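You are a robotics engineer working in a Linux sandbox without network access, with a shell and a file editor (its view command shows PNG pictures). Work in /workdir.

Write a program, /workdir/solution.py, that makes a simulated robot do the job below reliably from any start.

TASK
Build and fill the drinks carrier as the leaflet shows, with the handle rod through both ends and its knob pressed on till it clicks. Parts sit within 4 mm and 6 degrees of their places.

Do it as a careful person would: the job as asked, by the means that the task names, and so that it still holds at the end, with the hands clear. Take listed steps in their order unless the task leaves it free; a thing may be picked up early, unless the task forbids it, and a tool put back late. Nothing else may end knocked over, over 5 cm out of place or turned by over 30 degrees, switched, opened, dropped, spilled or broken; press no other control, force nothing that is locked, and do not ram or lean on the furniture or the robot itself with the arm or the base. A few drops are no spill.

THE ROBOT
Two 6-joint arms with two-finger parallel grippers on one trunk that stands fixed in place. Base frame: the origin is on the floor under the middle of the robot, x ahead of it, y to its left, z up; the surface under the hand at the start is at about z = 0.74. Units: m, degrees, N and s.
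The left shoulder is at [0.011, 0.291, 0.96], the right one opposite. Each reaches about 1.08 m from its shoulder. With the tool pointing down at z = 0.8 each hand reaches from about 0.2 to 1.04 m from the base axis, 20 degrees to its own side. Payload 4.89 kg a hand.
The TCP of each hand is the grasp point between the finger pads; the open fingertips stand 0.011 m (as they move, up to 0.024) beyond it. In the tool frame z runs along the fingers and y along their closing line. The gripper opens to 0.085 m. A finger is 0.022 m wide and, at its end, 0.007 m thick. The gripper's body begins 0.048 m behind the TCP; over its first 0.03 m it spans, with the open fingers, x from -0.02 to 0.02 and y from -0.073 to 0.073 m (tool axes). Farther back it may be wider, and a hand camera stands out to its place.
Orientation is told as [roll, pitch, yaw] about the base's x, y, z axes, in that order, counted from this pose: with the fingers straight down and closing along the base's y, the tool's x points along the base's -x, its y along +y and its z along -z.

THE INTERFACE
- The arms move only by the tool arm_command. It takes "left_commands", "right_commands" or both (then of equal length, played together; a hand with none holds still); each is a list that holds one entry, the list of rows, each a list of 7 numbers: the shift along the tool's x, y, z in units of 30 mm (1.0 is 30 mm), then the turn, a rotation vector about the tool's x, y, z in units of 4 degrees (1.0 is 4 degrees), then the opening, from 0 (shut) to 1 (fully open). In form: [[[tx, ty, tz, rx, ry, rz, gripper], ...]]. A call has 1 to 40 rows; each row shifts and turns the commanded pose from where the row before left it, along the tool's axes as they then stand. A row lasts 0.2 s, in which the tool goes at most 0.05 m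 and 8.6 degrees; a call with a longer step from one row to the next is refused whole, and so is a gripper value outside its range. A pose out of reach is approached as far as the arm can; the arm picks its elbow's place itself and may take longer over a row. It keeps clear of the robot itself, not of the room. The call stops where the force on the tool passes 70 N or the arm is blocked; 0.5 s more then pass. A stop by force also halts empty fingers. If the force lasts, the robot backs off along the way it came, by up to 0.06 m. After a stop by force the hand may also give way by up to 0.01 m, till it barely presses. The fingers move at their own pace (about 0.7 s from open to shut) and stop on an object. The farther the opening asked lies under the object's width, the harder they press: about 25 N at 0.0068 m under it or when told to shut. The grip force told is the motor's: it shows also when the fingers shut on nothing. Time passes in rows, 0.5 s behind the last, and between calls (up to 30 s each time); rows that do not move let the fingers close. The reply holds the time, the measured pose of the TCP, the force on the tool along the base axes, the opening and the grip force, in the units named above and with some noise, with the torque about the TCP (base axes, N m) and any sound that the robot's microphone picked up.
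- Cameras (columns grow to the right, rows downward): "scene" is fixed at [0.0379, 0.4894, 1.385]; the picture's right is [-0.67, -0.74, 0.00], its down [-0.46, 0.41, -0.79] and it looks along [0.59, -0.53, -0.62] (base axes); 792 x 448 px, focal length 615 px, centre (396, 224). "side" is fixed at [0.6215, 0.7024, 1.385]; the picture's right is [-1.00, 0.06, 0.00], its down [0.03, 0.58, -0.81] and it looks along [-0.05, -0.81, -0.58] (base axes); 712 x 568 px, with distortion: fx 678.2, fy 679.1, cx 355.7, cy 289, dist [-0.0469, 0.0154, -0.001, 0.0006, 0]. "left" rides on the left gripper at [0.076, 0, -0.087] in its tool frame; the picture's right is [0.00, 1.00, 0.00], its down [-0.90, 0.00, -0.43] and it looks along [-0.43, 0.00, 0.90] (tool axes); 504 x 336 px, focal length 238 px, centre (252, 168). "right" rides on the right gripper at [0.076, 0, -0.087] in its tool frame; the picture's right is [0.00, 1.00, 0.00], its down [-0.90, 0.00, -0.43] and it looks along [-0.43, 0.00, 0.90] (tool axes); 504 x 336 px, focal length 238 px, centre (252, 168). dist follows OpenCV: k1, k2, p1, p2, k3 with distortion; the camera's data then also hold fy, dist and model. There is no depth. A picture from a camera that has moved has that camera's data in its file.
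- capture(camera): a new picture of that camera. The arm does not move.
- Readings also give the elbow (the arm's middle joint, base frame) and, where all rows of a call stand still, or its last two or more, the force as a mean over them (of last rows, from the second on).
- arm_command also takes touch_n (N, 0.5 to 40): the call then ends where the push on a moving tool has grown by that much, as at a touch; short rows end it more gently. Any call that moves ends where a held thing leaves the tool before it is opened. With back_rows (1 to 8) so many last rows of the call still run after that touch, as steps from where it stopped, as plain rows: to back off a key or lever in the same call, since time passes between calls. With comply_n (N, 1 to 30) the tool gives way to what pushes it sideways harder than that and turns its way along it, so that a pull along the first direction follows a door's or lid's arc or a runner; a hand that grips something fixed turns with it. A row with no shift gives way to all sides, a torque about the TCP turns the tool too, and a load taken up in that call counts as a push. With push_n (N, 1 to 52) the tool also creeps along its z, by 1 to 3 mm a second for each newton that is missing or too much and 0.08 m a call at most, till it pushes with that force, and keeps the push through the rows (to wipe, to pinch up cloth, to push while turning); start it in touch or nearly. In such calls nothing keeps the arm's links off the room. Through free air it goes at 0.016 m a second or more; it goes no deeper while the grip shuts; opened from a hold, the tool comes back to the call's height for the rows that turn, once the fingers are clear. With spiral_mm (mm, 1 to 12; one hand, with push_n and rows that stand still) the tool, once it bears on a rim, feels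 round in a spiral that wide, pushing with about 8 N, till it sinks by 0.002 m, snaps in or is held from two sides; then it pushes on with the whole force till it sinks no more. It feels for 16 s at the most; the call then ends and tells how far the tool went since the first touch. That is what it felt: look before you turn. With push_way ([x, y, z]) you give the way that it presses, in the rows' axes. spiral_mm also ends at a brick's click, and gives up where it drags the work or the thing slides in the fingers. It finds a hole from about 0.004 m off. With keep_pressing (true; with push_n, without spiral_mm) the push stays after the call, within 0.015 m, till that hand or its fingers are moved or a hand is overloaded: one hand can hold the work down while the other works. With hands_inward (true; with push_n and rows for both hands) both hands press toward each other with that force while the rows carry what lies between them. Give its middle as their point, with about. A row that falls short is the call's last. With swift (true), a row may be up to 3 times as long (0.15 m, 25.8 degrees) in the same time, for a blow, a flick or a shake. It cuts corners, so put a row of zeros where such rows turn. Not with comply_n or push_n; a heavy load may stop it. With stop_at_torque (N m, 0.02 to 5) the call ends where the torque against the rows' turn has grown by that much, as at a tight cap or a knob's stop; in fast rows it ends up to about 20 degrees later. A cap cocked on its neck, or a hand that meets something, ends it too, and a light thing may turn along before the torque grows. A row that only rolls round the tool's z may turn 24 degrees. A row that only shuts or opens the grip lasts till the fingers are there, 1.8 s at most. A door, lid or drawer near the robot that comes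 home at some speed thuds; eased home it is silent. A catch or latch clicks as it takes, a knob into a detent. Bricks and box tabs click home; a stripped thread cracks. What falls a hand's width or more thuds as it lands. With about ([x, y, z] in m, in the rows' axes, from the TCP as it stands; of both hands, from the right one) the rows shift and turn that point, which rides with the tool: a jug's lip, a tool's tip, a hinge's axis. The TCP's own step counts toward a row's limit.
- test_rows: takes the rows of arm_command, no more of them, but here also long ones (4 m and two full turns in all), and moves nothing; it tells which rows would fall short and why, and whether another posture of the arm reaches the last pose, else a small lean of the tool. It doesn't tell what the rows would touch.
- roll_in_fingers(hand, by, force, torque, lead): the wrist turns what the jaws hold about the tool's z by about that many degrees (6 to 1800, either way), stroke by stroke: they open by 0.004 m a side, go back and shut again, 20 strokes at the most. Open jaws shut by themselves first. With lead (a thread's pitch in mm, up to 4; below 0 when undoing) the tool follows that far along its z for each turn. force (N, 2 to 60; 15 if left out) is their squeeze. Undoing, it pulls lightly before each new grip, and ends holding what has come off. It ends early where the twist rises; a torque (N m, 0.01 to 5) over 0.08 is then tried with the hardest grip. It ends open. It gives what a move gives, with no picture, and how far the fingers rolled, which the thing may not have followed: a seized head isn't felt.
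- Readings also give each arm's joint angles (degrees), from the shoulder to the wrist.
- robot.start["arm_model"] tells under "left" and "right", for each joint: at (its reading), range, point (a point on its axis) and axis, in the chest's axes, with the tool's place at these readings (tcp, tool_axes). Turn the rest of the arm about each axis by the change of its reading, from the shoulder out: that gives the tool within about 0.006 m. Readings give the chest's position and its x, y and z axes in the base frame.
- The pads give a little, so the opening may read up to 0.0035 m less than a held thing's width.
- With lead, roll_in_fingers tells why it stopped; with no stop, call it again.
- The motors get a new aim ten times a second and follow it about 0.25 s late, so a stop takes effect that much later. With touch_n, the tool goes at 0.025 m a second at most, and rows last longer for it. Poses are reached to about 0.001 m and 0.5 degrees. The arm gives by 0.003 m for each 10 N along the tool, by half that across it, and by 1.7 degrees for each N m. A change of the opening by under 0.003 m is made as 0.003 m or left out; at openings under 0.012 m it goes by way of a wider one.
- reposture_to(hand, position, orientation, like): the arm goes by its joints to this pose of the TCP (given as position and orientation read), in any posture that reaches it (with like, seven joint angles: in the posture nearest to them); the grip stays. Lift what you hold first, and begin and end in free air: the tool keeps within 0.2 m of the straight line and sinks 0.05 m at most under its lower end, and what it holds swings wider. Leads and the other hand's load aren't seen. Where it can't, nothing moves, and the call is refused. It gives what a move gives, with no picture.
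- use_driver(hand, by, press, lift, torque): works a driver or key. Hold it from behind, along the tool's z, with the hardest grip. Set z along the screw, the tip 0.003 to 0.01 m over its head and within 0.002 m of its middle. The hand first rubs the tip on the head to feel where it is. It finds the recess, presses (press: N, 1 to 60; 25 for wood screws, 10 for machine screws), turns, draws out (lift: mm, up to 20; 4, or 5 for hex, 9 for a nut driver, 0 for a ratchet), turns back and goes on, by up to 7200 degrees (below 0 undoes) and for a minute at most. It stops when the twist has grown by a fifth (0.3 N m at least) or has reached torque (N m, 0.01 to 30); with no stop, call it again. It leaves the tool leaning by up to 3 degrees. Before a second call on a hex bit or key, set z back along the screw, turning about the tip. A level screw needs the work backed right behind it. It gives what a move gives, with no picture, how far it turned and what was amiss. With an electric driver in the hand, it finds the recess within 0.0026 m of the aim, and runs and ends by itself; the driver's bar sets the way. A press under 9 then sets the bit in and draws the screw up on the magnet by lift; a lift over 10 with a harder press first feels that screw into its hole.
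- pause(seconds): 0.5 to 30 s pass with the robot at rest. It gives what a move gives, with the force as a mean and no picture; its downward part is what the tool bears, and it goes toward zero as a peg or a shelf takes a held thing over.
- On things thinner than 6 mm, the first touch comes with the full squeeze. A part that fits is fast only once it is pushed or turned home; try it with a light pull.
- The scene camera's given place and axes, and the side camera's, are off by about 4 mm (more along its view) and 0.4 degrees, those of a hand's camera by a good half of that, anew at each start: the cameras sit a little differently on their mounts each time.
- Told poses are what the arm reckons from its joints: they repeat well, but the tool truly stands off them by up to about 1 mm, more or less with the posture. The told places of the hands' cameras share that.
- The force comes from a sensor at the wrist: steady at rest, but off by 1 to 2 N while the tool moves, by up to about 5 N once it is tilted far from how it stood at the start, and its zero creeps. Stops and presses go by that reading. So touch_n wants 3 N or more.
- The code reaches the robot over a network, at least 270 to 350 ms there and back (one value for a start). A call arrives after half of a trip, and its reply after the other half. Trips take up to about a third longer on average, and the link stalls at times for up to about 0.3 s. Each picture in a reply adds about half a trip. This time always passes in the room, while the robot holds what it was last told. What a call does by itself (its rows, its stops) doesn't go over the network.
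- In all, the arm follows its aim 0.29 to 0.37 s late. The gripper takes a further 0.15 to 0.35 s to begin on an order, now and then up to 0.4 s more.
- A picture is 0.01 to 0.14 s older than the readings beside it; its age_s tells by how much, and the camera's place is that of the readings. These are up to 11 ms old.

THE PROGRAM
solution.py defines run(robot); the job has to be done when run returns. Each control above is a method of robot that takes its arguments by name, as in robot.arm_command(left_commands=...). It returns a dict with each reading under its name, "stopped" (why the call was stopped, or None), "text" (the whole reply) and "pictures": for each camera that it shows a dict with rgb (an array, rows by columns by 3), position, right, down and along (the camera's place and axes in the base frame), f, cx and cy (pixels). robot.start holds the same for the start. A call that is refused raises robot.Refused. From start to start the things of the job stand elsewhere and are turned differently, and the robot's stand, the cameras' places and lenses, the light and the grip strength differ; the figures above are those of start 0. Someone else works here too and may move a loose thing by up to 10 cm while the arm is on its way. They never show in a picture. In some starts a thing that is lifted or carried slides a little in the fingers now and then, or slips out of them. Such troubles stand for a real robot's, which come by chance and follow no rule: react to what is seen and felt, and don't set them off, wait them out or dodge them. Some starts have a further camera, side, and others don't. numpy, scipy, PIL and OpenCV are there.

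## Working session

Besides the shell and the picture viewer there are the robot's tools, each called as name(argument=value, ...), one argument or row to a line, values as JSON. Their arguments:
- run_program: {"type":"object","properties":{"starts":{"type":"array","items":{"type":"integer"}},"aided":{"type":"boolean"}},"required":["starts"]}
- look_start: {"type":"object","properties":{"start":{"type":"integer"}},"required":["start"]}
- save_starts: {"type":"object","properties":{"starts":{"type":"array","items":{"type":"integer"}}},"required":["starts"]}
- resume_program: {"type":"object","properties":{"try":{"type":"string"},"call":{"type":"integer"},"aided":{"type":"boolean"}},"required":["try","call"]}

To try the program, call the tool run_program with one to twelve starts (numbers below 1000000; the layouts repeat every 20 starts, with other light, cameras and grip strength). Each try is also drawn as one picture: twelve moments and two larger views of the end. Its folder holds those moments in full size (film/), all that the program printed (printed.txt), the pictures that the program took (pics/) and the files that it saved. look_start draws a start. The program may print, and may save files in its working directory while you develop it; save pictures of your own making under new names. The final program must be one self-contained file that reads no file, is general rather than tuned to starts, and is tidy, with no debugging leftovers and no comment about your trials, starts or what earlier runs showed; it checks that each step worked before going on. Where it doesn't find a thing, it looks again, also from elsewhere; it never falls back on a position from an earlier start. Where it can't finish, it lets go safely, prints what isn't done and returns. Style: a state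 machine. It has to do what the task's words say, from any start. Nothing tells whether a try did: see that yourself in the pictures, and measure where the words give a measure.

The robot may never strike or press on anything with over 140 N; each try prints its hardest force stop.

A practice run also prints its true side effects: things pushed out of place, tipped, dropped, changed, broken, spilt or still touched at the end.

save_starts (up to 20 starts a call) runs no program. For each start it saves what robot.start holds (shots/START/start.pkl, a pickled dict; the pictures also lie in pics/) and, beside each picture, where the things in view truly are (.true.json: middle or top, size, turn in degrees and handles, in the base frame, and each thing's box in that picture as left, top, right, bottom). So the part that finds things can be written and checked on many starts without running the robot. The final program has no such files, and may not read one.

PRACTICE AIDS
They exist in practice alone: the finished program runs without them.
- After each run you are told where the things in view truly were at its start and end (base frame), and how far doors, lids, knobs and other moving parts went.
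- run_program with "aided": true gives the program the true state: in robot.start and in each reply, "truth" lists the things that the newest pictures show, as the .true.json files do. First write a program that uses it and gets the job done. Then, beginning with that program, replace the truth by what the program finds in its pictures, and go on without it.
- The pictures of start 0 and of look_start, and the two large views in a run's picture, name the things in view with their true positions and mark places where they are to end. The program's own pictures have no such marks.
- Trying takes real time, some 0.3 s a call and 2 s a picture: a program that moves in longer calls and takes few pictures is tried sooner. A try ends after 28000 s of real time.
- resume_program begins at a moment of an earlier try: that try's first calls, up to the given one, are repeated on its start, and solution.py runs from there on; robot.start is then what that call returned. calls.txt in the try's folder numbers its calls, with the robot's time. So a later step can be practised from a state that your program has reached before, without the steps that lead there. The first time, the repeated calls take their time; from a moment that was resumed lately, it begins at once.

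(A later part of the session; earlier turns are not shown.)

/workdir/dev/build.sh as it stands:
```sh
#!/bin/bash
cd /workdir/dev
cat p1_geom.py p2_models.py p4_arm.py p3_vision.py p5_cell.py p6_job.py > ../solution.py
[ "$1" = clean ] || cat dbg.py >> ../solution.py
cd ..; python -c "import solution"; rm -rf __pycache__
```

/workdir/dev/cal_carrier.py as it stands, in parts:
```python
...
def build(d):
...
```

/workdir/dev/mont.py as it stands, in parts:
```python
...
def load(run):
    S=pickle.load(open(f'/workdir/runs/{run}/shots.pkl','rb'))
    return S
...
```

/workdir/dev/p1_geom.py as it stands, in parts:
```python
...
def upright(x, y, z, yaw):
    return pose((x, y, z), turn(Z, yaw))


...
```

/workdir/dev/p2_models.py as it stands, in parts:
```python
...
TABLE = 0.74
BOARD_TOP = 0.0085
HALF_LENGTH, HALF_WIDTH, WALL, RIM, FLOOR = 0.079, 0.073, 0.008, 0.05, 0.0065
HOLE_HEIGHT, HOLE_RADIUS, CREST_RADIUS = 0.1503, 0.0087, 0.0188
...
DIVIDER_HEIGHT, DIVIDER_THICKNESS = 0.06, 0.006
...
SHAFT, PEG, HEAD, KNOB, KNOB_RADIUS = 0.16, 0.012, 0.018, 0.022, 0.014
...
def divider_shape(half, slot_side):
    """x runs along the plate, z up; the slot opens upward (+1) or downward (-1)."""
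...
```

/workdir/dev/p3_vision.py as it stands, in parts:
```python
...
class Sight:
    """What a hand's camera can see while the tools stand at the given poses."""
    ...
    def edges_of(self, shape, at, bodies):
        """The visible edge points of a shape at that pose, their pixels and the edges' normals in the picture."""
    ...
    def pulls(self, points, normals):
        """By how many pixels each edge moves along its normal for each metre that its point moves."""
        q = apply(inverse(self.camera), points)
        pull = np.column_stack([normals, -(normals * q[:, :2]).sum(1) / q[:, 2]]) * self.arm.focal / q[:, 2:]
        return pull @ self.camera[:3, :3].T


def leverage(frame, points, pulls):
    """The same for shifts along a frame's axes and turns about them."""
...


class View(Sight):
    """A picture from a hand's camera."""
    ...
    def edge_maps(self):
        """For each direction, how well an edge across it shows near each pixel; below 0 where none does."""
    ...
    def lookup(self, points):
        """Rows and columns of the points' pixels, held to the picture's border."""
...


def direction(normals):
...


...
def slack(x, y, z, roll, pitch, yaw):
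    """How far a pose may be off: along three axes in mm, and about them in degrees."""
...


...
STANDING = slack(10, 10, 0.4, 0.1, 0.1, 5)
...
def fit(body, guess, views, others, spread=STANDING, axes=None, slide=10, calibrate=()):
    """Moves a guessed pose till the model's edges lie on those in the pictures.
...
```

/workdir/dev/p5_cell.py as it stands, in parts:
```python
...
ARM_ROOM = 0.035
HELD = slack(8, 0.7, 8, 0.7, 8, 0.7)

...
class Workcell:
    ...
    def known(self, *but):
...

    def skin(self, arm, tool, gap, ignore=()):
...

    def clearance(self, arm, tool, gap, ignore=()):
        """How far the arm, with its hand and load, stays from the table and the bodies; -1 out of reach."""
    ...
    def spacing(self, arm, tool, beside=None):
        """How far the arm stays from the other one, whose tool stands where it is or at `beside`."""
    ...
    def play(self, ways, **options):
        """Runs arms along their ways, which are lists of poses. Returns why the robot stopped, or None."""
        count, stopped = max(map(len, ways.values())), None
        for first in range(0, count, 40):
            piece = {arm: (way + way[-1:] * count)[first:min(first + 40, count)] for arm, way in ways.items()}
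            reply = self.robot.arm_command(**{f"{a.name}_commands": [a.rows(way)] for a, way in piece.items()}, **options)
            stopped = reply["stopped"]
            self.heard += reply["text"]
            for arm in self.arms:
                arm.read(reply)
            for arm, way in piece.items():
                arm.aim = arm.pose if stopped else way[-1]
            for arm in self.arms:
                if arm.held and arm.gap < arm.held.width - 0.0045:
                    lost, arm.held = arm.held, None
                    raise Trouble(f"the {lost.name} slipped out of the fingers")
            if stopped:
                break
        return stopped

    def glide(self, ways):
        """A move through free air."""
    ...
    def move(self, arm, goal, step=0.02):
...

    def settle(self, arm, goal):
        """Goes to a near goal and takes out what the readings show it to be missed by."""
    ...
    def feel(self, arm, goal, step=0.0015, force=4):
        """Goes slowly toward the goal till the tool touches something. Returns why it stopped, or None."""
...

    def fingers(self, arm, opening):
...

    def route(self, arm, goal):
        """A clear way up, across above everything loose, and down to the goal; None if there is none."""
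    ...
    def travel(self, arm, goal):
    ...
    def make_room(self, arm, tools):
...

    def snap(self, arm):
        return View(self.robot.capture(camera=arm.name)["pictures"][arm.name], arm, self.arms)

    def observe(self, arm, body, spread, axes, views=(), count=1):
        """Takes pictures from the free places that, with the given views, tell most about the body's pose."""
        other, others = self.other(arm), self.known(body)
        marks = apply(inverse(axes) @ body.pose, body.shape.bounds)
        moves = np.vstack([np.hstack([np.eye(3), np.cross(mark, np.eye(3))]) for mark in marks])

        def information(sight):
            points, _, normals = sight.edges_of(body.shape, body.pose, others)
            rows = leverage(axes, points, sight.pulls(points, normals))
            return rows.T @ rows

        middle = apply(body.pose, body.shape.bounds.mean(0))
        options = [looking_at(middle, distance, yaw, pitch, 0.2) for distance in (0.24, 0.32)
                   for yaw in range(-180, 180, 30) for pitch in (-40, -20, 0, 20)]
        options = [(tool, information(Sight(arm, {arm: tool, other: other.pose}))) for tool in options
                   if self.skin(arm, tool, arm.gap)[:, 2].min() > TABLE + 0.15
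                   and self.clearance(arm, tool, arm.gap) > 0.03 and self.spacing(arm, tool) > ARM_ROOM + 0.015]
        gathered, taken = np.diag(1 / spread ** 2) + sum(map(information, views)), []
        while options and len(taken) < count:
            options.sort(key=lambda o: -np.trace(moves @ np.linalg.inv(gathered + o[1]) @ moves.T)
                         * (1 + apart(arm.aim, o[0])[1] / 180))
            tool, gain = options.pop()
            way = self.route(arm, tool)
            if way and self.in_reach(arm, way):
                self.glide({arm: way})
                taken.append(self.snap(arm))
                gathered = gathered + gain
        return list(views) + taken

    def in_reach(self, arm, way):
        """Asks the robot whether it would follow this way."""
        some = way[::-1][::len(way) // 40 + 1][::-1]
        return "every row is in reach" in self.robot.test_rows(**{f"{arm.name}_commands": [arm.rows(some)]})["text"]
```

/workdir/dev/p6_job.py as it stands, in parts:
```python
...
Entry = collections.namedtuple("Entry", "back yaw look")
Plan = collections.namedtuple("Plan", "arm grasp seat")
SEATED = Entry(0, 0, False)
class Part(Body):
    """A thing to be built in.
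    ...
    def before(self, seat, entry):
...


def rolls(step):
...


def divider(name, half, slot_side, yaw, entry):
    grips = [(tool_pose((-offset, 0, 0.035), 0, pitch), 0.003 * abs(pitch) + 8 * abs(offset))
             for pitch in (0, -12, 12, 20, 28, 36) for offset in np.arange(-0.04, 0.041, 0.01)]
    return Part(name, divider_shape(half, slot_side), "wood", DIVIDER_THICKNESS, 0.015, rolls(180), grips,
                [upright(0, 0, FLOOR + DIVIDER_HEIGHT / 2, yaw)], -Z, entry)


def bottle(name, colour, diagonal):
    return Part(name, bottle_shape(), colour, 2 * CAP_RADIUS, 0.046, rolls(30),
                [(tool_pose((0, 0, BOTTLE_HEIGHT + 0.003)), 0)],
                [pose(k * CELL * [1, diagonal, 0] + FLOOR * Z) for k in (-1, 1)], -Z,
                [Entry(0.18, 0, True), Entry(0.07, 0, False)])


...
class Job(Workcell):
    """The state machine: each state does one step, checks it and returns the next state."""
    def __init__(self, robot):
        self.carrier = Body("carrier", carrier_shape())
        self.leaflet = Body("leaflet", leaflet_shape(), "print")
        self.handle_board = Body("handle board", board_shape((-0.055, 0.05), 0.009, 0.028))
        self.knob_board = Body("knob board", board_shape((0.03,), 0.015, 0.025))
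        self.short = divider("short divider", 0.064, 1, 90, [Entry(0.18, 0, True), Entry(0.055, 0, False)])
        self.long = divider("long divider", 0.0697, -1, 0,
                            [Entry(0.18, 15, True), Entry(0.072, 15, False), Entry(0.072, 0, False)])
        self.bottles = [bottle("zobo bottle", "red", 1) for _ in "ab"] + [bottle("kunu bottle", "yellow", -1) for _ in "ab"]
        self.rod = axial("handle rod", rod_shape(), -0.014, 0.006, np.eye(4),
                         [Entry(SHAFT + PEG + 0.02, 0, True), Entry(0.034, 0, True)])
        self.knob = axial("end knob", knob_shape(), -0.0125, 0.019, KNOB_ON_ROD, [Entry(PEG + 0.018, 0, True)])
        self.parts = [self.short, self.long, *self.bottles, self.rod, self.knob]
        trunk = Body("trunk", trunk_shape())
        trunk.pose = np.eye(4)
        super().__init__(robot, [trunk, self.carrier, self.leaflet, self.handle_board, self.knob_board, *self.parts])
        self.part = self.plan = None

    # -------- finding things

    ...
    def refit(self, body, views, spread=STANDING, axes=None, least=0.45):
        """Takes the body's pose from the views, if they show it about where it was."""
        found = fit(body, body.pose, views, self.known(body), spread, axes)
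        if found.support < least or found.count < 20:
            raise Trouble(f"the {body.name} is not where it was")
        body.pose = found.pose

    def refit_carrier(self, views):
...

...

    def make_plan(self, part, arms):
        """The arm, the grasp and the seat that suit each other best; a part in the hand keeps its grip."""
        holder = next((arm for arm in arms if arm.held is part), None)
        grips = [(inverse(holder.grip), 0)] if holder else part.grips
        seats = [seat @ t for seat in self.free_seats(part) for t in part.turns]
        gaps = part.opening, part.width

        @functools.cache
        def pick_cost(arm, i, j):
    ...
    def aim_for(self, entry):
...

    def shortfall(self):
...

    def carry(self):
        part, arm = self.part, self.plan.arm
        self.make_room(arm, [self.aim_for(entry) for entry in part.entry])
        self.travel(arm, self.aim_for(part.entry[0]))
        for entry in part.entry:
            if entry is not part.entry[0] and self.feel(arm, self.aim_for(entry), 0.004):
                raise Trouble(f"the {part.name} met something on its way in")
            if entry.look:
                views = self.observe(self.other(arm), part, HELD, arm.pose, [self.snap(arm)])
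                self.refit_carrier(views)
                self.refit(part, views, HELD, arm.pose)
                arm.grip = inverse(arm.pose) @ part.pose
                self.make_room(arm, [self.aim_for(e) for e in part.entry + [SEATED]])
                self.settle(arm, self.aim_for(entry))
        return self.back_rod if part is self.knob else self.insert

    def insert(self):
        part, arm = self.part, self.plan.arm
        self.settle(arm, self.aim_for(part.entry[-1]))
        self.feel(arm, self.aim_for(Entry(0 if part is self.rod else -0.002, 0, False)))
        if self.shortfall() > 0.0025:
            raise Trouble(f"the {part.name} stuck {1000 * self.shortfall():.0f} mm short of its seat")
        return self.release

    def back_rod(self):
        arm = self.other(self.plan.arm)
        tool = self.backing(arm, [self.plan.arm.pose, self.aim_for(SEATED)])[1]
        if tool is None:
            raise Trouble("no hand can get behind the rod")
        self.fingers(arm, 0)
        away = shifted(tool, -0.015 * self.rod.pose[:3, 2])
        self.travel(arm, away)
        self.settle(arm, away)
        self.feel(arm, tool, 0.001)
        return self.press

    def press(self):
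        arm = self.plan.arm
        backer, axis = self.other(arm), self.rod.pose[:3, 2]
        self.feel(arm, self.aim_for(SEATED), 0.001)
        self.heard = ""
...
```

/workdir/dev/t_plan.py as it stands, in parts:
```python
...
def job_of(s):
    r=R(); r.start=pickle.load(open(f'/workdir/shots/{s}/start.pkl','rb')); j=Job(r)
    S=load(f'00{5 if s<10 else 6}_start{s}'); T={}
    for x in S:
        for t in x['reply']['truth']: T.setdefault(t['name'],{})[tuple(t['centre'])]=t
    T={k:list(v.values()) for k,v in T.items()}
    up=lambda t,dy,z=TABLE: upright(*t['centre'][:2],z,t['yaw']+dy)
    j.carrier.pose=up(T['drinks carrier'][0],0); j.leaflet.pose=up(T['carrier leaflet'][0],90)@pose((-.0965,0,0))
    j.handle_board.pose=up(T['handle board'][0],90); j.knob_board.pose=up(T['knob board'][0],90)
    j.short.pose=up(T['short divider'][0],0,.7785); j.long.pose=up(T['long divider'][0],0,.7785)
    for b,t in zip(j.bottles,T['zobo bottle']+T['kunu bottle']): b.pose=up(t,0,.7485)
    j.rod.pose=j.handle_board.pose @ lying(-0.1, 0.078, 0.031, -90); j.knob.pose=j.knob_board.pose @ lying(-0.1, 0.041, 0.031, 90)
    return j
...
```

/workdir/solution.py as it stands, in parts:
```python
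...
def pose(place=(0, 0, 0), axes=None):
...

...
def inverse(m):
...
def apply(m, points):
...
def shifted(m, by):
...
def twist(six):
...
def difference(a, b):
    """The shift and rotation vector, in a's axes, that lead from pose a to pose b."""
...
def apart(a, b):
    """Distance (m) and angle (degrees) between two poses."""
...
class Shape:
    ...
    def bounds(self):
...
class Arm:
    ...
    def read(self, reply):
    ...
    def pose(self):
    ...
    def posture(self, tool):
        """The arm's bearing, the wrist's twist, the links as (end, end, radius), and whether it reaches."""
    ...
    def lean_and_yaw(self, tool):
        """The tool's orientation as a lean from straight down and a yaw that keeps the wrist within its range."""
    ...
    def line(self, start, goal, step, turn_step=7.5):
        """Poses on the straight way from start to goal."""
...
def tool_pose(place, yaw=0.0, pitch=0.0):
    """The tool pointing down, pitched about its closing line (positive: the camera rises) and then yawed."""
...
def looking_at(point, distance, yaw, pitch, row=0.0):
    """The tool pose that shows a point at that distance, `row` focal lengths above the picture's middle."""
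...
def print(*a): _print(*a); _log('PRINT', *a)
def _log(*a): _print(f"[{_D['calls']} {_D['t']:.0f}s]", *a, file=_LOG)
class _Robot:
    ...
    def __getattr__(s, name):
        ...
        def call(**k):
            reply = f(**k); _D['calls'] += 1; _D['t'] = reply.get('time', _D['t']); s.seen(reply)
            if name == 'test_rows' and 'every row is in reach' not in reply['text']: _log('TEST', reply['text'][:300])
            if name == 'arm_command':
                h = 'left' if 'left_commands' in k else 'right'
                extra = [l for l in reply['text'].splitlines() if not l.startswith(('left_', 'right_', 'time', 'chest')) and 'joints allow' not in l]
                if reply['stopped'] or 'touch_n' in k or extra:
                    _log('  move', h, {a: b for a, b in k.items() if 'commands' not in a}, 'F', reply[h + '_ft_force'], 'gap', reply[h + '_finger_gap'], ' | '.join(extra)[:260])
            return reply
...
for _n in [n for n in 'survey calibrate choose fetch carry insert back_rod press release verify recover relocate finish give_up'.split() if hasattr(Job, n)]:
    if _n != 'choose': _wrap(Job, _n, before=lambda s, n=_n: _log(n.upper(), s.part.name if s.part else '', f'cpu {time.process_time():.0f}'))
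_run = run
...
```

```bash
cd /workdir/dev; python - <<'E'
import re
def sub(f,a,b,n=1):
    s=open(f).read(); assert s.count(a)>=1,(f,a); open(f,'w').write(s.replace(a,b) if n==0 else s.replace(a,b,n))
sub('p2_models.py','0.008, 0.05, 0.0065','0.008, 0.05, 0.008')
# ---- vision: sampling search near a guess
s=open('p3_vision.py').read()
s+='''

def nudges(body, guess, views, others, spread, frame):
    """Poses within twice the spread of the guess, found by trial, that lay the model's edges well on the pictures'."""
    random = np.random.default_rng(0)
    seen = []
    for view in views:
        points, _, normals = view.edges_of(body.shape, guess, others)
        some = slice(None, None, len(points) // 100 + 1)
        seen.append((view, apply(inverse(frame), points[some]), direction(normals[some])))
    count = max(1, sum(len(points) for _, points, _ in seen))
    trials = random.uniform(-2, 2, (2500, 6))
    for width in (0.2, 0.08, 0):
        moves = trials * spread
        turns = Rotation.from_rotvec(moves[:, 3:]).as_matrix()
        scores = -0.004 * (trials ** 2).sum(1)
        for view, points, directions in seen:
            rows, columns = view.lookup(apply(frame, points @ turns.transpose(0, 2, 1) + moves[:, None, :3]))
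            scores += view.edge_maps[directions, rows, columns].sum(1) / count
        trials = trials[np.argsort(-scores)]
        if width:
            trials = np.repeat(trials[:25], 40, axis=0) + random.normal(0, width, (1000, 6))
    found = [guess]
    for trial in trials[:200]:
        at = frame @ twist(trial * spread) @ inverse(frame) @ guess
        if len(found) < 4 and all(discrepancy(body, at, other) > 0.002 for other in found):
            found.append(at)
    return found


def discrepancy(body, a, b):
    """How far the body's marks lie apart, at the most, between two poses."""
    return np.linalg.norm(apply(a, body.shape.marks) - apply(b, body.shape.marks), axis=1).max()


def track(body, guess, views, others, spread=STANDING, axes=None):
    """The best fit in the neighbourhood of a guess."""
    frame = pose(guess[:3, 3]) if axes is None else axes
    fits = [fit(body, at, views, others, spread, frame, 0) for at in nudges(body, guess, views, others, spread, frame)]
    return max(fits, key=lambda f: f.support * f.count ** 0.25 * (1.02 if f is fits[0] else 1))
'''
open('p3_vision.py','w').write(s)
# ---- cell: observe
s=open('p5_cell.py').read()
a=s.index('    def observe('); b=s.index('    def in_reach(')
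s=s[:a]+'''    def observe(self, arm, body, spread, axes, views=(), besides=(None,), count=1):
        """Adds pictures from the free places that tell most about the body's pose, clear of the other tool at `besides`."""
        other, others = self.other(arm), self.known(body)
        marks = apply(inverse(axes) @ body.pose, body.shape.bounds)
        moves = np.vstack([np.hstack([np.eye(3), np.cross(mark, np.eye(3))]) for mark in marks])

        def information(sight):
            points, _, normals = sight.edges_of(body.shape, body.pose, others)
            rows = leverage(axes, points, sight.pulls(points, normals))
            return rows.T @ rows

        def doubt(tool):
            gain = information(Sight(arm, {arm: tool, other: other.pose}))
            return np.sqrt(np.trace(moves @ np.linalg.inv(gathered + gain) @ moves.T) / 2)

        def free(tool):
            return (arm.posture(tool)[3] and self.skin(arm, tool, arm.gap)[:, 2].min() > TABLE + 0.13
                    and all(self.spacing(arm, tool, beside) > ARM_ROOM + 0.01 for beside in besides)
                    and self.clearance(arm, tool, arm.gap) > 0.03)

        views, middle = list(views), apply(body.pose, body.shape.bounds.mean(0))
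        gathered = np.diag(1 / spread ** 2) + sum(map(information, views))
        if count == 1 and free(arm.pose) and doubt(arm.pose) < SURE:
            return views + [self.snap(arm)]
        options = [looking_at(middle, distance, yaw, pitch, 0.2) for distance in (0.22, 0.29, 0.38)
                   for yaw in range(-180, 180, 30) for pitch in (-55, -40, -20, 0, 20, 40, 58)]
        options = list(filter(free, options))
        for _ in range(count):
            options.sort(key=lambda tool: -doubt(tool) * (1 + apart(arm.aim, tool)[1] / 400))
            while options:
                way = self.route(arm, options.pop())
                if way and self.in_reach(arm, way):
                    self.glide({arm: way})
                    views.append(self.snap(arm))
                    gathered = gathered + information(views[-1])
                    break
        return views

'''+s[b:]
s=s.replace("HELD = slack(8, 0.7, 8, 0.7, 8, 0.7)","HELD = slack(7, 0.5, 7, 0.5, 8, 0.5)\nSURE = 0.0005")
open('p5_cell.py','w').write(s)
# ---- job
s=open('p6_job.py').read()
s=s.replace('''    grips = [(tool_pose((-offset, 0, 0.035), 0, pitch), 0.003 * abs(pitch) + 8 * abs(offset))
             for pitch in (0, -12, 12, 20, 28, 36) for offset in np.arange(-0.04, 0.041, 0.01)]''','''    grips = [(tool_pose((-offset, 0, height), 0, pitch), 0.003 * abs(pitch) + 8 * abs(offset) + 10 * height)
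             for pitch in (0, -12, 12, 20, 28, 36) for offset in np.arange(-0.04, 0.041, 0.01) for height in (0.02, 0.028, 0.035)]''')
s=s.replace("[Entry(0.18, 0, True), Entry(0.07, 0, False)]","[Entry(0.18, 0, True), Entry(0.08, 0, True), Entry(0.012, 0, True)]")
s=s.replace("[Entry(0.18, 0, True), Entry(0.055, 0, False)]","[Entry(0.18, 0, True), Entry(0.06, 0, True)]")
s=s.replace("[Entry(0.18, 15, True), Entry(0.072, 15, False), Entry(0.072, 0, False)]","[Entry(0.18, 20, True), Entry(0.074, 20, True), Entry(0.07, 0, False)]")
s=s.replace("[Entry(PEG + 0.018, 0, True)]","[Entry(PEG + 0.015, 0, True), Entry(0.006, 0, False)]")
s=s.replace("found = fit(body, body.pose, views, self.known(body), spread, axes)","found = track(body, body.pose, views, self.known(body), spread, axes)")
s=s.replace("        self.part = self.plan = None\n","        self.part = self.plan = None\n        self.stage = 0\n")
a=s.index('    def carry(self):'); b=s.index('    def back_rod(self):')
s=s[:a]+'''    def carry(self):
        arm, stops = self.plan.arm, [self.aim_for(entry) for entry in self.part.entry + [SEATED]]
        self.make_room(arm, stops)
        self.travel(arm, stops[0])
        self.stage = 0
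        return self.align

    def look(self):
        """Sees, with both hands' cameras, where the carrier stands and how the part sits in the fingers."""
        part, arm = self.part, self.plan.arm
        besides = [arm.pose, self.aim_for(part.entry[0]), self.aim_for(SEATED)]
        views = self.observe(self.other(arm), part, HELD, arm.pose, [self.snap(arm)], besides)
        self.refit_carrier(views)
        self.refit(part, views, HELD, arm.pose)
        arm.grip = inverse(arm.pose) @ part.pose

    def align(self):
        part, arm = self.part, self.plan.arm
        entry = part.entry[self.stage]
        for _ in range(3):
            if entry.look:
                self.look()
            self.make_room(arm, [self.aim_for(e) for e in part.entry + [SEATED]])
            miss = discrepancy(part, part.pose, self.aim_for(entry) @ arm.grip)
            self.settle(arm, self.aim_for(entry))
            if miss < 0.004:
                break
        if entry is not part.entry[-1]:
            return self.advance
        return self.back_rod if part is self.knob else self.insert

    def advance(self):
        if self.feel(self.plan.arm, self.aim_for(self.part.entry[self.stage + 1]), 0.004):
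            return self.retreat
        self.stage += 1
        return self.align

    def insert(self):
        part, arm = self.part, self.plan.arm
        self.feel(arm, self.aim_for(Entry(0 if part is self.rod else -0.002, 0, False)), 0.002)
        return self.release if self.shortfall() < (0.003 if part is self.rod else 0.02) else self.retreat

    def retreat(self):
        """The part met something: goes back to the last stop with a look."""
        part, arm = self.part, self.plan.arm
        print(f"the {part.name} stuck {1000 * self.shortfall():.0f} mm short of its seat")
        part.tries += 1
        if part.tries > 3:
            return None
        self.move(arm, self.aim_for(part.entry[self.stage]), 0.004)
        while not part.entry[self.stage].look:
            self.stage -= 1
            self.move(arm, self.aim_for(part.entry[self.stage]), 0.004)
        return self.align

'''+s[b:]
open('p6_job.py','w').write(s)
E
cat > dbg.py <<'E'


# ================================================================ DEBUG (development only)
import pickle, time, os, sys
np.set_printoptions(precision=1, suppress=True, linewidth=200)
_RESUME = None
_D = dict(n=0, calls=0, truth=None, fit=None, t=0, last={}, k=0, states={})
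def _mm(v): return np.round(np.asarray(v) * 1000, 1)
_LOG = open('log.txt', 'w', buffering=1)
_print = print
def print(*a): _print(*a); _log('PRINT', *a)
def _log(*a): _print(f"[{_D['calls']} {_D['t']:.0f}s]", *a, file=_LOG)
class _Robot:
    def __init__(s, r): s.r = r; s.start = r.start; s.Refused = r.Refused; s.seen(r.start)
    def seen(s, reply):
        if reply.get('truth'):
            _D['truth'] = reply['truth']
            for t in reply['truth']:
                old = _D['last'].setdefault(t['name'], [])
                key = (*t['centre'], t['tilt'])
                if old and not any(np.abs(np.subtract(o, key)[:3]).max() < .0015 and abs(o[3] - key[3]) < 2 for o in old):
                    _log('      truth', t['name'], t['centre'], 'yaw', t['yaw'], 'tilt', t['tilt']); old.append(key)
                elif not old: old.append(key)
    def __getattr__(s, name):
        f = getattr(s.r, name)
        def call(**k):
            reply = f(**k); _D['calls'] += 1; _D['t'] = reply.get('time', _D['t']); s.seen(reply)
            if name == 'test_rows' and 'every row is in reach' not in reply['text']: _log('TEST', reply['text'][:300])
            if name == 'arm_command':
                h = 'left' if 'left_commands' in k else 'right'
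                extra = [l for l in reply['text'].splitlines() if not l.startswith(('left_', 'right_', 'time', 'chest')) and 'joints allow' not in l]
                if reply['stopped'] or extra:
                    _log('  move', h, {a: b for a, b in k.items() if 'commands' not in a}, 'F', reply[h + '_ft_force'], 'gap', reply[h + '_finger_gap'], ' | '.join(extra).split('; the commanded')[0][:260])
            return reply
        return call
def _vdump(v):
    return dict(rgb=cv2.imencode('.png', v.rgb)[1], told=v.told, arm=v.arm.name, mount=v.arm.mount, focal=v.arm.focal, centre=v.arm.centre, tool=v.tool, tools=v._tools)
def _vinit(self, picture, arm, arms, _f=View.__init__):
    _f(self, picture, arm, arms); self._tools = {a.name: (a.pose, a.gap) for a in arms}
View.__init__ = _vinit
def _report(job, body, guess, f, views, spread, axes):
    name, shape, others = body.name, body.shape, job.known(body)
    d = difference(guess, f.pose); txt = ''; t = None
    ts = [t for t in (_D['truth'] or []) if t['name'].endswith(name)]
    if ts:
        c = apply(f.pose, shape.bounds.mean(0)); t = min(ts, key=lambda t: np.linalg.norm(c - t['centre']))
        txt = f"err {_mm(c - t['centre'])} tilt {np.degrees(np.arccos(min(1, f.pose[2, 2]))):.1f}/{t['tilt']}"
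    _log(f"  fit#{_D['k']} {name} {len(views)}v {f.support:.2f}/{f.count} moved {_mm(d[:3])} {np.degrees(d[3:])}", txt)
    pickle.dump(dict(i=job.bodies.index(body), guess=guess, found=f.pose, views=[_vdump(v) for v in views], spread=spread, axes=axes, truth=t,
                     poses=[b.pose for b in job.bodies]), open(f"f{_D['k']:03d}.pkl", 'wb')); _D['k'] += 1
def _track(body, guess, views, others, spread=STANDING, axes=None, _f=track):
    f = _f(body, guess, views, others, spread, axes); _report(_D['job'], body, guess, f, views, spread, axes); return f
track = _track
def _wrap(cls, name, before=None, after=None):
    f = getattr(cls, name)
    def g(self, *a, **k):
        if before: before(self, *a, **k)
        r = None
        try:
            r = f(self, *a, **k); return r
        finally:
            if after: after(self, r, *a, **k)
    g.__name__ = name
    setattr(cls, name, g)
def _plan(s, r, part, *a):
    if r:
        t = part.pose @ r.grasp
        _log('  plan', r.arm.name, 'grasp', _mm(r.grasp[:3, 3]), np.degrees(r.arm.lean_and_yaw(t)), 'room', _mm(s.clearance(r.arm, t, part.opening, [part])), 'seat', None if r.seat is None else _mm(r.seat[:3, 3]))
_wrap(Job, 'make_plan', after=_plan)
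def _noroute(s, r, arm, goal):
    if r is None and sys._getframe(2).f_code.co_name != 'observe':
        up = lambda t: shifted(t, Z * (1.15 - t[2, 3])); stops = [arm.aim, up(arm.aim), up(goal), goal]; gap = max(arm.gap, arm.opening)
        _log('  noroute', arm.name, [[(int(1000 * s.spacing(arm, t)), int(1000 * s.clearance(arm, t, gap)), int(arm.posture(t)[1])) for t in arm.line(a, b, .08, 30)] for a, b in zip(stops, stops[1:])])
_wrap(Job, 'route', after=_noroute)
def _enc(j, v):
    if isinstance(v, Body): return ('B', j.bodies.index(v))
    if isinstance(v, Arm): return ('A', j.arms.index(v))
    if isinstance(v, Plan): return ('P', [_enc(j, x) for x in v])
    return ('V', v)
def _dec(j, e): return j.bodies[e[1]] if e[0] == 'B' else j.arms[e[1]] if e[0] == 'A' else Plan(*[_dec(j, x) for x in e[1]]) if e[0] == 'P' else e[1]
def _state(j, n):
    _D['job'] = j
    if n not in ('choose', 'advance'): _log(n.upper(), j.part.name if j.part else '', j.stage if n == 'align' else '', f'cpu {time.process_time():.0f}')
    keep = lambda o, ks: {k: _enc(j, getattr(o, k)) for k in ks.split() if hasattr(o, k)}
    _D['states'].setdefault(_D['calls'], dict(state=n, job=keep(j, 'part plan stage'), bodies=[keep(b, 'pose seat tries home') for b in j.bodies],
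                                              arms=[keep(a, 'mount tool_offset camera_offset held grip aim opening reading gap') for a in j.arms]))
    pickle.dump(_D['states'], open('states.pkl', 'wb'))
for _n in [n for n in 'survey calibrate choose fetch carry align advance insert retreat back_rod press release verify recover relocate hand_over inspect finish give_up'.split() if hasattr(Job, n)]:
    _wrap(Job, _n, before=lambda s, n=_n: _state(s, n))
_run = run
def run(robot):
    r = _Robot(robot)
    if _RESUME:
        S = _RESUME_DATA; r.start = S['start']; _D['calls'] = _RESUME[1]
        def survey(j):
            for o, d in [(j, S['job'])] + list(zip(j.bodies, S['bodies'])) + list(zip(j.arms, S['arms'])):
                for k, e in d.items(): setattr(o, k, _dec(j, e))
            return getattr(j, _RESUME[2] or S['state'])
        Job.survey = survey
    st = {k: v for k, v in r.start.items() if k not in ('pictures', 'truth')}
    st['pictures'] = {k: {**p, 'rgb': np.zeros(p['rgb'].shape, np.uint8)} for k, p in r.start['pictures'].items()}
    pickle.dump(st, open('start.pkl', 'wb'))
    _run(r)
E
cat > resume.py <<'E'
# resume.py RUN CALL [state]: builds a solution.py that goes on from that call of that run
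import sys,pickle,subprocess,zlib,base64
run,call=sys.argv[1],int(sys.argv[2]); subprocess.run(['/workdir/dev/build.sh'])
S=pickle.load(open(f'/workdir/runs/{run}/states.pkl','rb'))[call]; S['start']=pickle.load(open(f'/workdir/runs/{run}/start.pkl','rb'))
blob=base64.b64encode(zlib.compress(pickle.dumps(S))).decode()
s=open('/workdir/solution.py').read().replace('_RESUME = None',f'import zlib, base64\n_RESUME = {(run,call,sys.argv[3] if len(sys.argv)>3 else None)!r}\n_RESUME_DATA = pickle.loads(zlib.decompress(base64.b64decode("{blob}")))')
open('/workdir/solution.py','w').write(s); print(S['state'])
E
./build.sh; rm -f /workdir/log.txt; python t_plan.py 1 3 6 14
```

```text
1  | short r 14/6 o-0 l0 | long  l 29/6 o-30 l0 | handl l 5/3 o-6 l0 | end k r 1/4 o-19 l0 11s
3  | short r 14/6 o-0 l0 | long  l 20/6 o-30 l0 | handl l 5/3 o-6 l0 | end k r 1/4 o-19 l0 10s
6  | short r 14/6 o-0 l0 | long  l 25/6 o-30 l0 | handl l 5/3 o-6 l0 | end k r 1/4 o-19 l0 9s
14  | short r 14/6 o-0 l0 | long  l 8/6 o-30 l0 | handl l 5/3 o-6 l0 | end k r 1/4 o-19 l0 9s
```

```bash
cd /workdir/dev; cat > t_route.py <<'E'
from t_plan import *
j=job_of(3); j.short.seat=j.short.seats[0]; j.short.pose=j.carrier.pose@j.short.seat
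p=j.long; arm=j.arms[0]
for h in (.02,.028,.035):
  for pitch in (-12,0,12,20,28,36):
    r=[]
    for off in np.arange(-.05,.051,.005):
        g=tool_pose((-off,0,h),0,pitch)
        r.append(max(min(j.clearance(arm,p.before(j.carrier.pose@p.seats[0]@t,e)@g,gap,[p]) for e in [SEATED]+p.entry for gap in (.006,.015)) for t in p.turns))
    print(h,pitch,' '.join(f'{max(x,-.009)*1000:3.0f}' for x in r))
E
python t_route.py
```

```text
0.02 -12  -2  -3  -4  -3  -4  -4  -4  -4  -4  -3  -3  -3  -3  -3  -4  -3  -4  -2  -4  -4  -4
0.02 0  -3  -4  -3  -3  -4  -3  -3  -4  -4  -4  -4  -3  -3  -2  -2   1   2  -2  -2  -3  -4
0.02 12  -4  -4  -4  -1  -4  -4  -4  -3  -4  -3  -4  -3  -3  -2  -3  -3  -3  -3   2   6   2
0.02 20  -4  -4  -4  -4  -4  -3  -4  -4  -4  -4  -4  -4  -4  -3  -3  -2  -2  -3  -4  -3  -2
0.02 28  -4  -4  -4  -4  -4  -4  -4  -4  -4  -4  -4  -4  -4  -3  -4  -4  -3  -0   1   0  -1
0.02 36  -4  -4  -4  -4  -4  -4  -4  -4  -4  -4  -3  -3  -4  -3  -4  -4  -4  -4  -3  -3  -3
0.028 -12  -2  -3  -4  -3  -4  -4  -4  -4  -4  -3  -3  -3  -3  -3  -2  -3  -4  -1  -4  -4  -4
0.028 0  -2  -4  -3  -3  -4  -3  -3  -3  -4  -4  -4  -3  -3  -2   3   6   3  -1  -1  -1  -2
0.028 12  -4  -4  -4  -1  -3  -4  -3  -3  -4  -3  -4  -3  -3  -2  -3  -2  -1   0   2   6   2
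0.028 20  -4  -4  -4  -4  -4  -3  -4  -4  -4  -4  -4  -3  -4  -3  -1   2   3   3   4   4   2
0.028 28  -4  -4  -4  -4  -4  -4  -4  -4  -4  -4  -4  -4  -4  -3  -4  -4  -3  -0   5   4  -1
0.028 36  -4  -4  -4  -4  -4  -4  -4  -4  -4  -3  -3  -3  -4  -3  -4  -4  -4  -4  -3  -1  -2
0.035 -12  -2  -3  -4  -3  -4  -4  -3  -4  -4  -3  -3  -3  -3  -3  -2  -1  -1  -1  -4  -4  -4
0.035 0  -1  -4  -3  -3  -4  -3  -3  -3  -4  -3  -3  -3  -3  -2   3   8   6   6   6   3  -1
0.035 12  -4  -4  -4  -1  -2  -4  -3  -3  -4  -3  -4  -3  -2   2   3   4   5   6   7   7   2
0.035 20  -4  -4  -4  -4  -4  -3  -4  -4  -4  -4  -3  -3  -3  -3  -0   4   7   9  10   6   2
0.035 28  -4  -4  -4  -4  -4  -4  -4  -4  -4  -4  -4  -3  -3  -3  -4  -4  -3  -0   5   4  -1
0.035 36  -4  -4  -4  -4  -4  -4  -4  -4  -4  -3  -3  -3  -4  -3  -4  -4  -4  -4  -3  -0  -2
```

```bash
cd /workdir/dev; python - <<'E'
s=open('p6_job.py').read()
a=s.index('def divider('); b=s.index('def bottle(')
s=s[:a]+'''def divider(name, half, slot_side, yaw, holds, entry):
    """holds: the tool's offset along the plate, its height and its pitch, the best first."""
    grips = [(tool_pose((-offset, 0, height), 0, pitch), 0.15 * i) for i, (offset, height, pitch) in enumerate(holds)]
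    return Part(name, divider_shape(half, slot_side), "wood", DIVIDER_THICKNESS, 0.015, rolls(180), grips,
                [upright(0, 0, FLOOR + DIVIDER_HEIGHT / 2, yaw)], -Z, entry)


'''+s[b:]
s=s.replace('''0.064, 1, 90, [Entry(0.18, 0, True), Entry(0.06, 0, True)])''','''0.064, 1, 90,
                             [(0, 0.02, 0), (0, 0.035, 0), (0.025, 0.03, 0), (-0.025, 0.03, 0), (0.025, 0.035, 20)],
                             [Entry(0.18, 0, True), Entry(0.06, 0, True)])''')
s=s.replace('''0.0697, -1, 0,
''','''0.0697, -1, 0,
                            [(0.036, 0.035, 20), (0.042, 0.035, 12), (0.041, 0.035, 26), (0.027, 0.035, 0)],
''')
open('p6_job.py','w').write(s)
E
python t_plan.py 1 14; ./build.sh; rm -f /workdir/log.txt
```

```text
1  | short r 14/6 o0 l0 | long  l 26/9 o-36 l20 | handl l 5/3 o-6 l0 | end k r 1/4 o-19 l0 5s
14  | short r 14/6 o0 l0 | long  l 7/7 o-42 l12 | handl l 5/3 o-6 l0 | end k r 1/4 o-19 l0 5s
```

run_program(
  starts=[1,6,8],
  aided=true,
)

```text
start 1: the program ran to its end; ended at 728 s after 332 calls; force stops 0; side effects: none; picture: runs/010_start1/film.png
truly, at the start (base frame, m): drinks carrier middle [0.546, 0.021, 0.824], turned 98.0 degrees; short divider middle [0.592, -0.205, 0.779], turned -87.0 degrees; long divider middle [0.595, 0.31, 0.779], turned -90.0 degrees; zobo bottle middle [0.441, 0.345, 0.81], turned 84.0 degrees; zobo bottle middle [0.533, 0.261, 0.81], turned 115.0 degrees; kunu bottle middle [0.489, -0.162, 0.81], turned -87.0 degrees; kunu bottle middle [0.455, -0.239, 0.81], turned -179.0 degrees; handle rod middle [0.384, 0.311, 0.771], turned 0.0 degrees; end knob middle [0.378, -0.186, 0.771], turned 3.0 degrees; handle board middle [0.485, 0.31, 0.754], turned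 -90.0 degrees; knob board middle [0.482, -0.211, 0.753], turned -87.0 degrees; carrier leaflet middle [0.777, 0.296, 0.873], turned -97.0 degrees
truly, at the end (base frame, m): drinks carrier middle [0.547, 0.02, 0.824], turned 98.0 degrees; short divider middle [0.547, 0.02, 0.778], turned -171.0 degrees; long divider middle [0.547, 0.021, 0.778], turned 99.0 degrees; zobo bottle middle [0.587, -0.012, 0.809], turned 3.0 degrees; zobo bottle middle [0.508, 0.05, 0.809], turned 33.0 degrees; kunu bottle middle [0.517, -0.02, 0.809], turned 11.0 degrees; kunu bottle middle [0.578, 0.062, 0.809], turned -79.0 degrees; handle rod middle [0.546, 0.023, 0.889], turned 8.0 degrees; end knob middle [0.56, -0.07, 0.889], turned 8.0 degrees; handle board middle [0.485, 0.31, 0.754], turned -90.0 degrees
the handle rod stuck 5 mm short of its seat
short 0.00046160371649489607 [ 0.9 -3.7  0.5] [-0.6  2.9  1.5] 3.790763193160014 -2.958967579406328
short -2.6227409408274838e-05 [ 1.6 -5.9  0.6] [-0.8  5.2  1.4] 6.069064251586654 -5.263408029041113
short -0.0001222816391474868 [ 2.  -8.2  0.5] [-1.1  7.5  1.2] 8.4029583131883 -7.582239660113327
short -0.0006367070506806127 [  2.  -10.6   0.7] [-1.5  9.3  1.7] 10.777047322889524 -9.422133172005475
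short -0.0003253449776892958 [  1.9 -11.5   0.5] [-1.8 10.9  1.6] 11.653233191567802 -11.048592097028582
short -0.0010378126124672982 [  2.4 -15.4   1. ] [-2.5 15.   2.6] 15.583629129406694 -15.208491925903951
short -0.0018521761700241168 [  2.3 -15.2  -0.3] [-2.1 14.1  2.6] 15.37338297572467 -14.259846713219517
short -0.002075883357144065 [  2.9 -18.    0.4] [-2.3 15.7  2.5] 18.22972432536468 -15.871746644532191
short -0.00204325540474104 [  2.5 -21.7   0.3] [-3.6 19.4  3.3] 21.83222747392709 -19.722927372082943
short -0.00204325540474104 [  2.4 -21.8   0.3] [-3.5 19.6  3. ] 21.91660283997696 -19.905733661074112

start 6: the program ran to its end; ended at 44 s after 20 calls; force stops 0; side effects: none; picture: runs/010_start6/film.png
truly, at the start (base frame, m): drinks carrier middle [0.547, 0.015, 0.824], turned 113.0 degrees; short divider middle [0.595, -0.244, 0.779], turned -80.0 degrees; long divider middle [0.58, 0.277, 0.779], turned -88.0 degrees; zobo bottle middle [0.436, 0.353, 0.81], turned 111.0 degrees; zobo bottle middle [0.509, 0.251, 0.81], turned -141.0 degrees; kunu bottle middle [0.513, -0.214, 0.81], turned 16.0 degrees; kunu bottle middle [0.489, -0.331, 0.81], turned 10.0 degrees; handle rod middle [0.369, 0.269, 0.771], turned 2.0 degrees; end knob middle [0.381, -0.25, 0.771], turned 10.0 degrees; carrier leaflet middle [0.815, 0.185, 0.873], turned -81.0 degrees; handle board middle [0.47, 0.272, 0.754], turned -88.0 degrees; knob board middle [0.487, -0.262, 0.753], turned -80.0 degrees
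truly, at the end (base frame, m): drinks carrier middle [0.488, 0.04, 0.824], turned 107.0 degrees; short divider middle [0.595, -0.244, 0.779], turned -80.0 degrees; long divider middle [0.58, 0.277, 0.779], turned -88.0 degrees; zobo bottle middle [0.436, 0.353, 0.81], turned 111.0 degrees; zobo bottle middle [0.509, 0.251, 0.81], turned -141.0 degrees; kunu bottle middle [0.513, -0.214, 0.81], turned 16.0 degrees; kunu bottle middle [0.489, -0.331, 0.81], turned 10.0 degrees; handle rod middle [0.369, 0.269, 0.771], turned 2.0 degrees; end knob middle [0.381, -0.25, 0.771], turned 10.0 degrees; carrier leaflet middle [0.815, 0.185, 0.873], turned -81.0 degrees; handle board middle [0.47, 0.272, 0.754], turned -88.0 degrees; knob board middle [0.487, -0.262, 0.753], turned -80.0 degrees
the cameras could not be matched with the carrier

start 8: the program ran to its end; ended at 723 s after 337 calls; force stops 0; side effects: none; picture: runs/010_start8/film.png
truly, at the start (base frame, m): drinks carrier middle [0.544, 0.008, 0.824], turned 0.0 degrees; short divider middle [0.611, -0.247, 0.779], turned -87.0 degrees; long divider middle [0.588, 0.277, 0.779], turned -81.0 degrees; zobo bottle middle [0.447, 0.344, 0.81], turned 177.0 degrees; zobo bottle middle [0.466, 0.25, 0.81], turned -37.0 degrees; kunu bottle middle [0.487, -0.206, 0.81], turned -140.0 degrees; kunu bottle middle [0.478, -0.315, 0.81], turned 29.0 degrees; handle rod middle [0.38, 0.243, 0.771], turned 9.0 degrees; end knob middle [0.397, -0.229, 0.771], turned 4.0 degrees; handle board middle [0.48, 0.259, 0.754], turned -81.0 degrees; knob board middle [0.501, -0.254, 0.753], turned -87.0 degrees; carrier leaflet middle [0.798, 0.219, 0.873], turned -85.0 degrees
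truly, at the end (base frame, m): drinks carrier middle [0.543, 0.009, 0.824], turned 0.0 degrees; short divider middle [0.543, 0.01, 0.778], turned -90.0 degrees; long divider middle [0.543, 0.01, 0.778], turned -180.0 degrees; zobo bottle middle [0.503, -0.024, 0.809], turned 154.0 degrees; zobo bottle middle [0.581, 0.043, 0.809], turned -67.0 degrees; kunu bottle middle [0.582, -0.022, 0.809], turned -106.0 degrees; kunu bottle middle [0.505, 0.041, 0.809], turned 57.0 degrees; handle rod middle [0.54, 0.009, 0.889], turned 90.0 degrees; end knob middle [0.634, 0.01, 0.889], turned 90.0 degrees
the short divider stuck 39 mm short of its seat
short 0.0003457550860120895 [ 2.1  0.9 -0.2] [-2.4  0.   0.6] 2.108036627399974 -2.398567442980841
short 0.00048271482455652936 [ 4.3  0.6 -0.2] [-4.2  0.5  0.9] 4.305072662621533 -4.193057859500715
short 0.0004482692931409016 [ 6.9  0.9 -0.5] [-7.   0.6  1.4] 6.907148210593653 -6.990872885979034
short 1.6670083476055808e-05 [9.5 0.9 0.1] [-9.2  0.5  1.6] 9.508341686645114 -9.191281347352577
short -4.8576516524456714e-05 [10.7  0.8 -0.6] [-10.9  -0.1   1.6] 10.70579395298154 -10.89691759812887
short -0.00011872788543643154 [12.8  1.2 -1.3] [-12.9   1.3   2.6] 12.807967799998206 -12.88128471277163
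short -0.0010527897076626491 [14.5  1.4 -2.7] [-15.    0.8   2.9] 14.506717496210074 -14.985290014942288
short -0.00115256529301766 [16.8  1.7 -2.3] [-15.6   1.1   3.1] 16.810344820220696 -15.581963290021955
short -0.0014235000662109476 [20.1  2.2 -2.7] [-18.8   0.    3.4] 20.11407310993333 -18.791633532685026
short -0.0014894246418324375 [21.5  1.2 -2.8] [-19.    0.1   3.7] 21.504257303727755 -18.990012147318104
```

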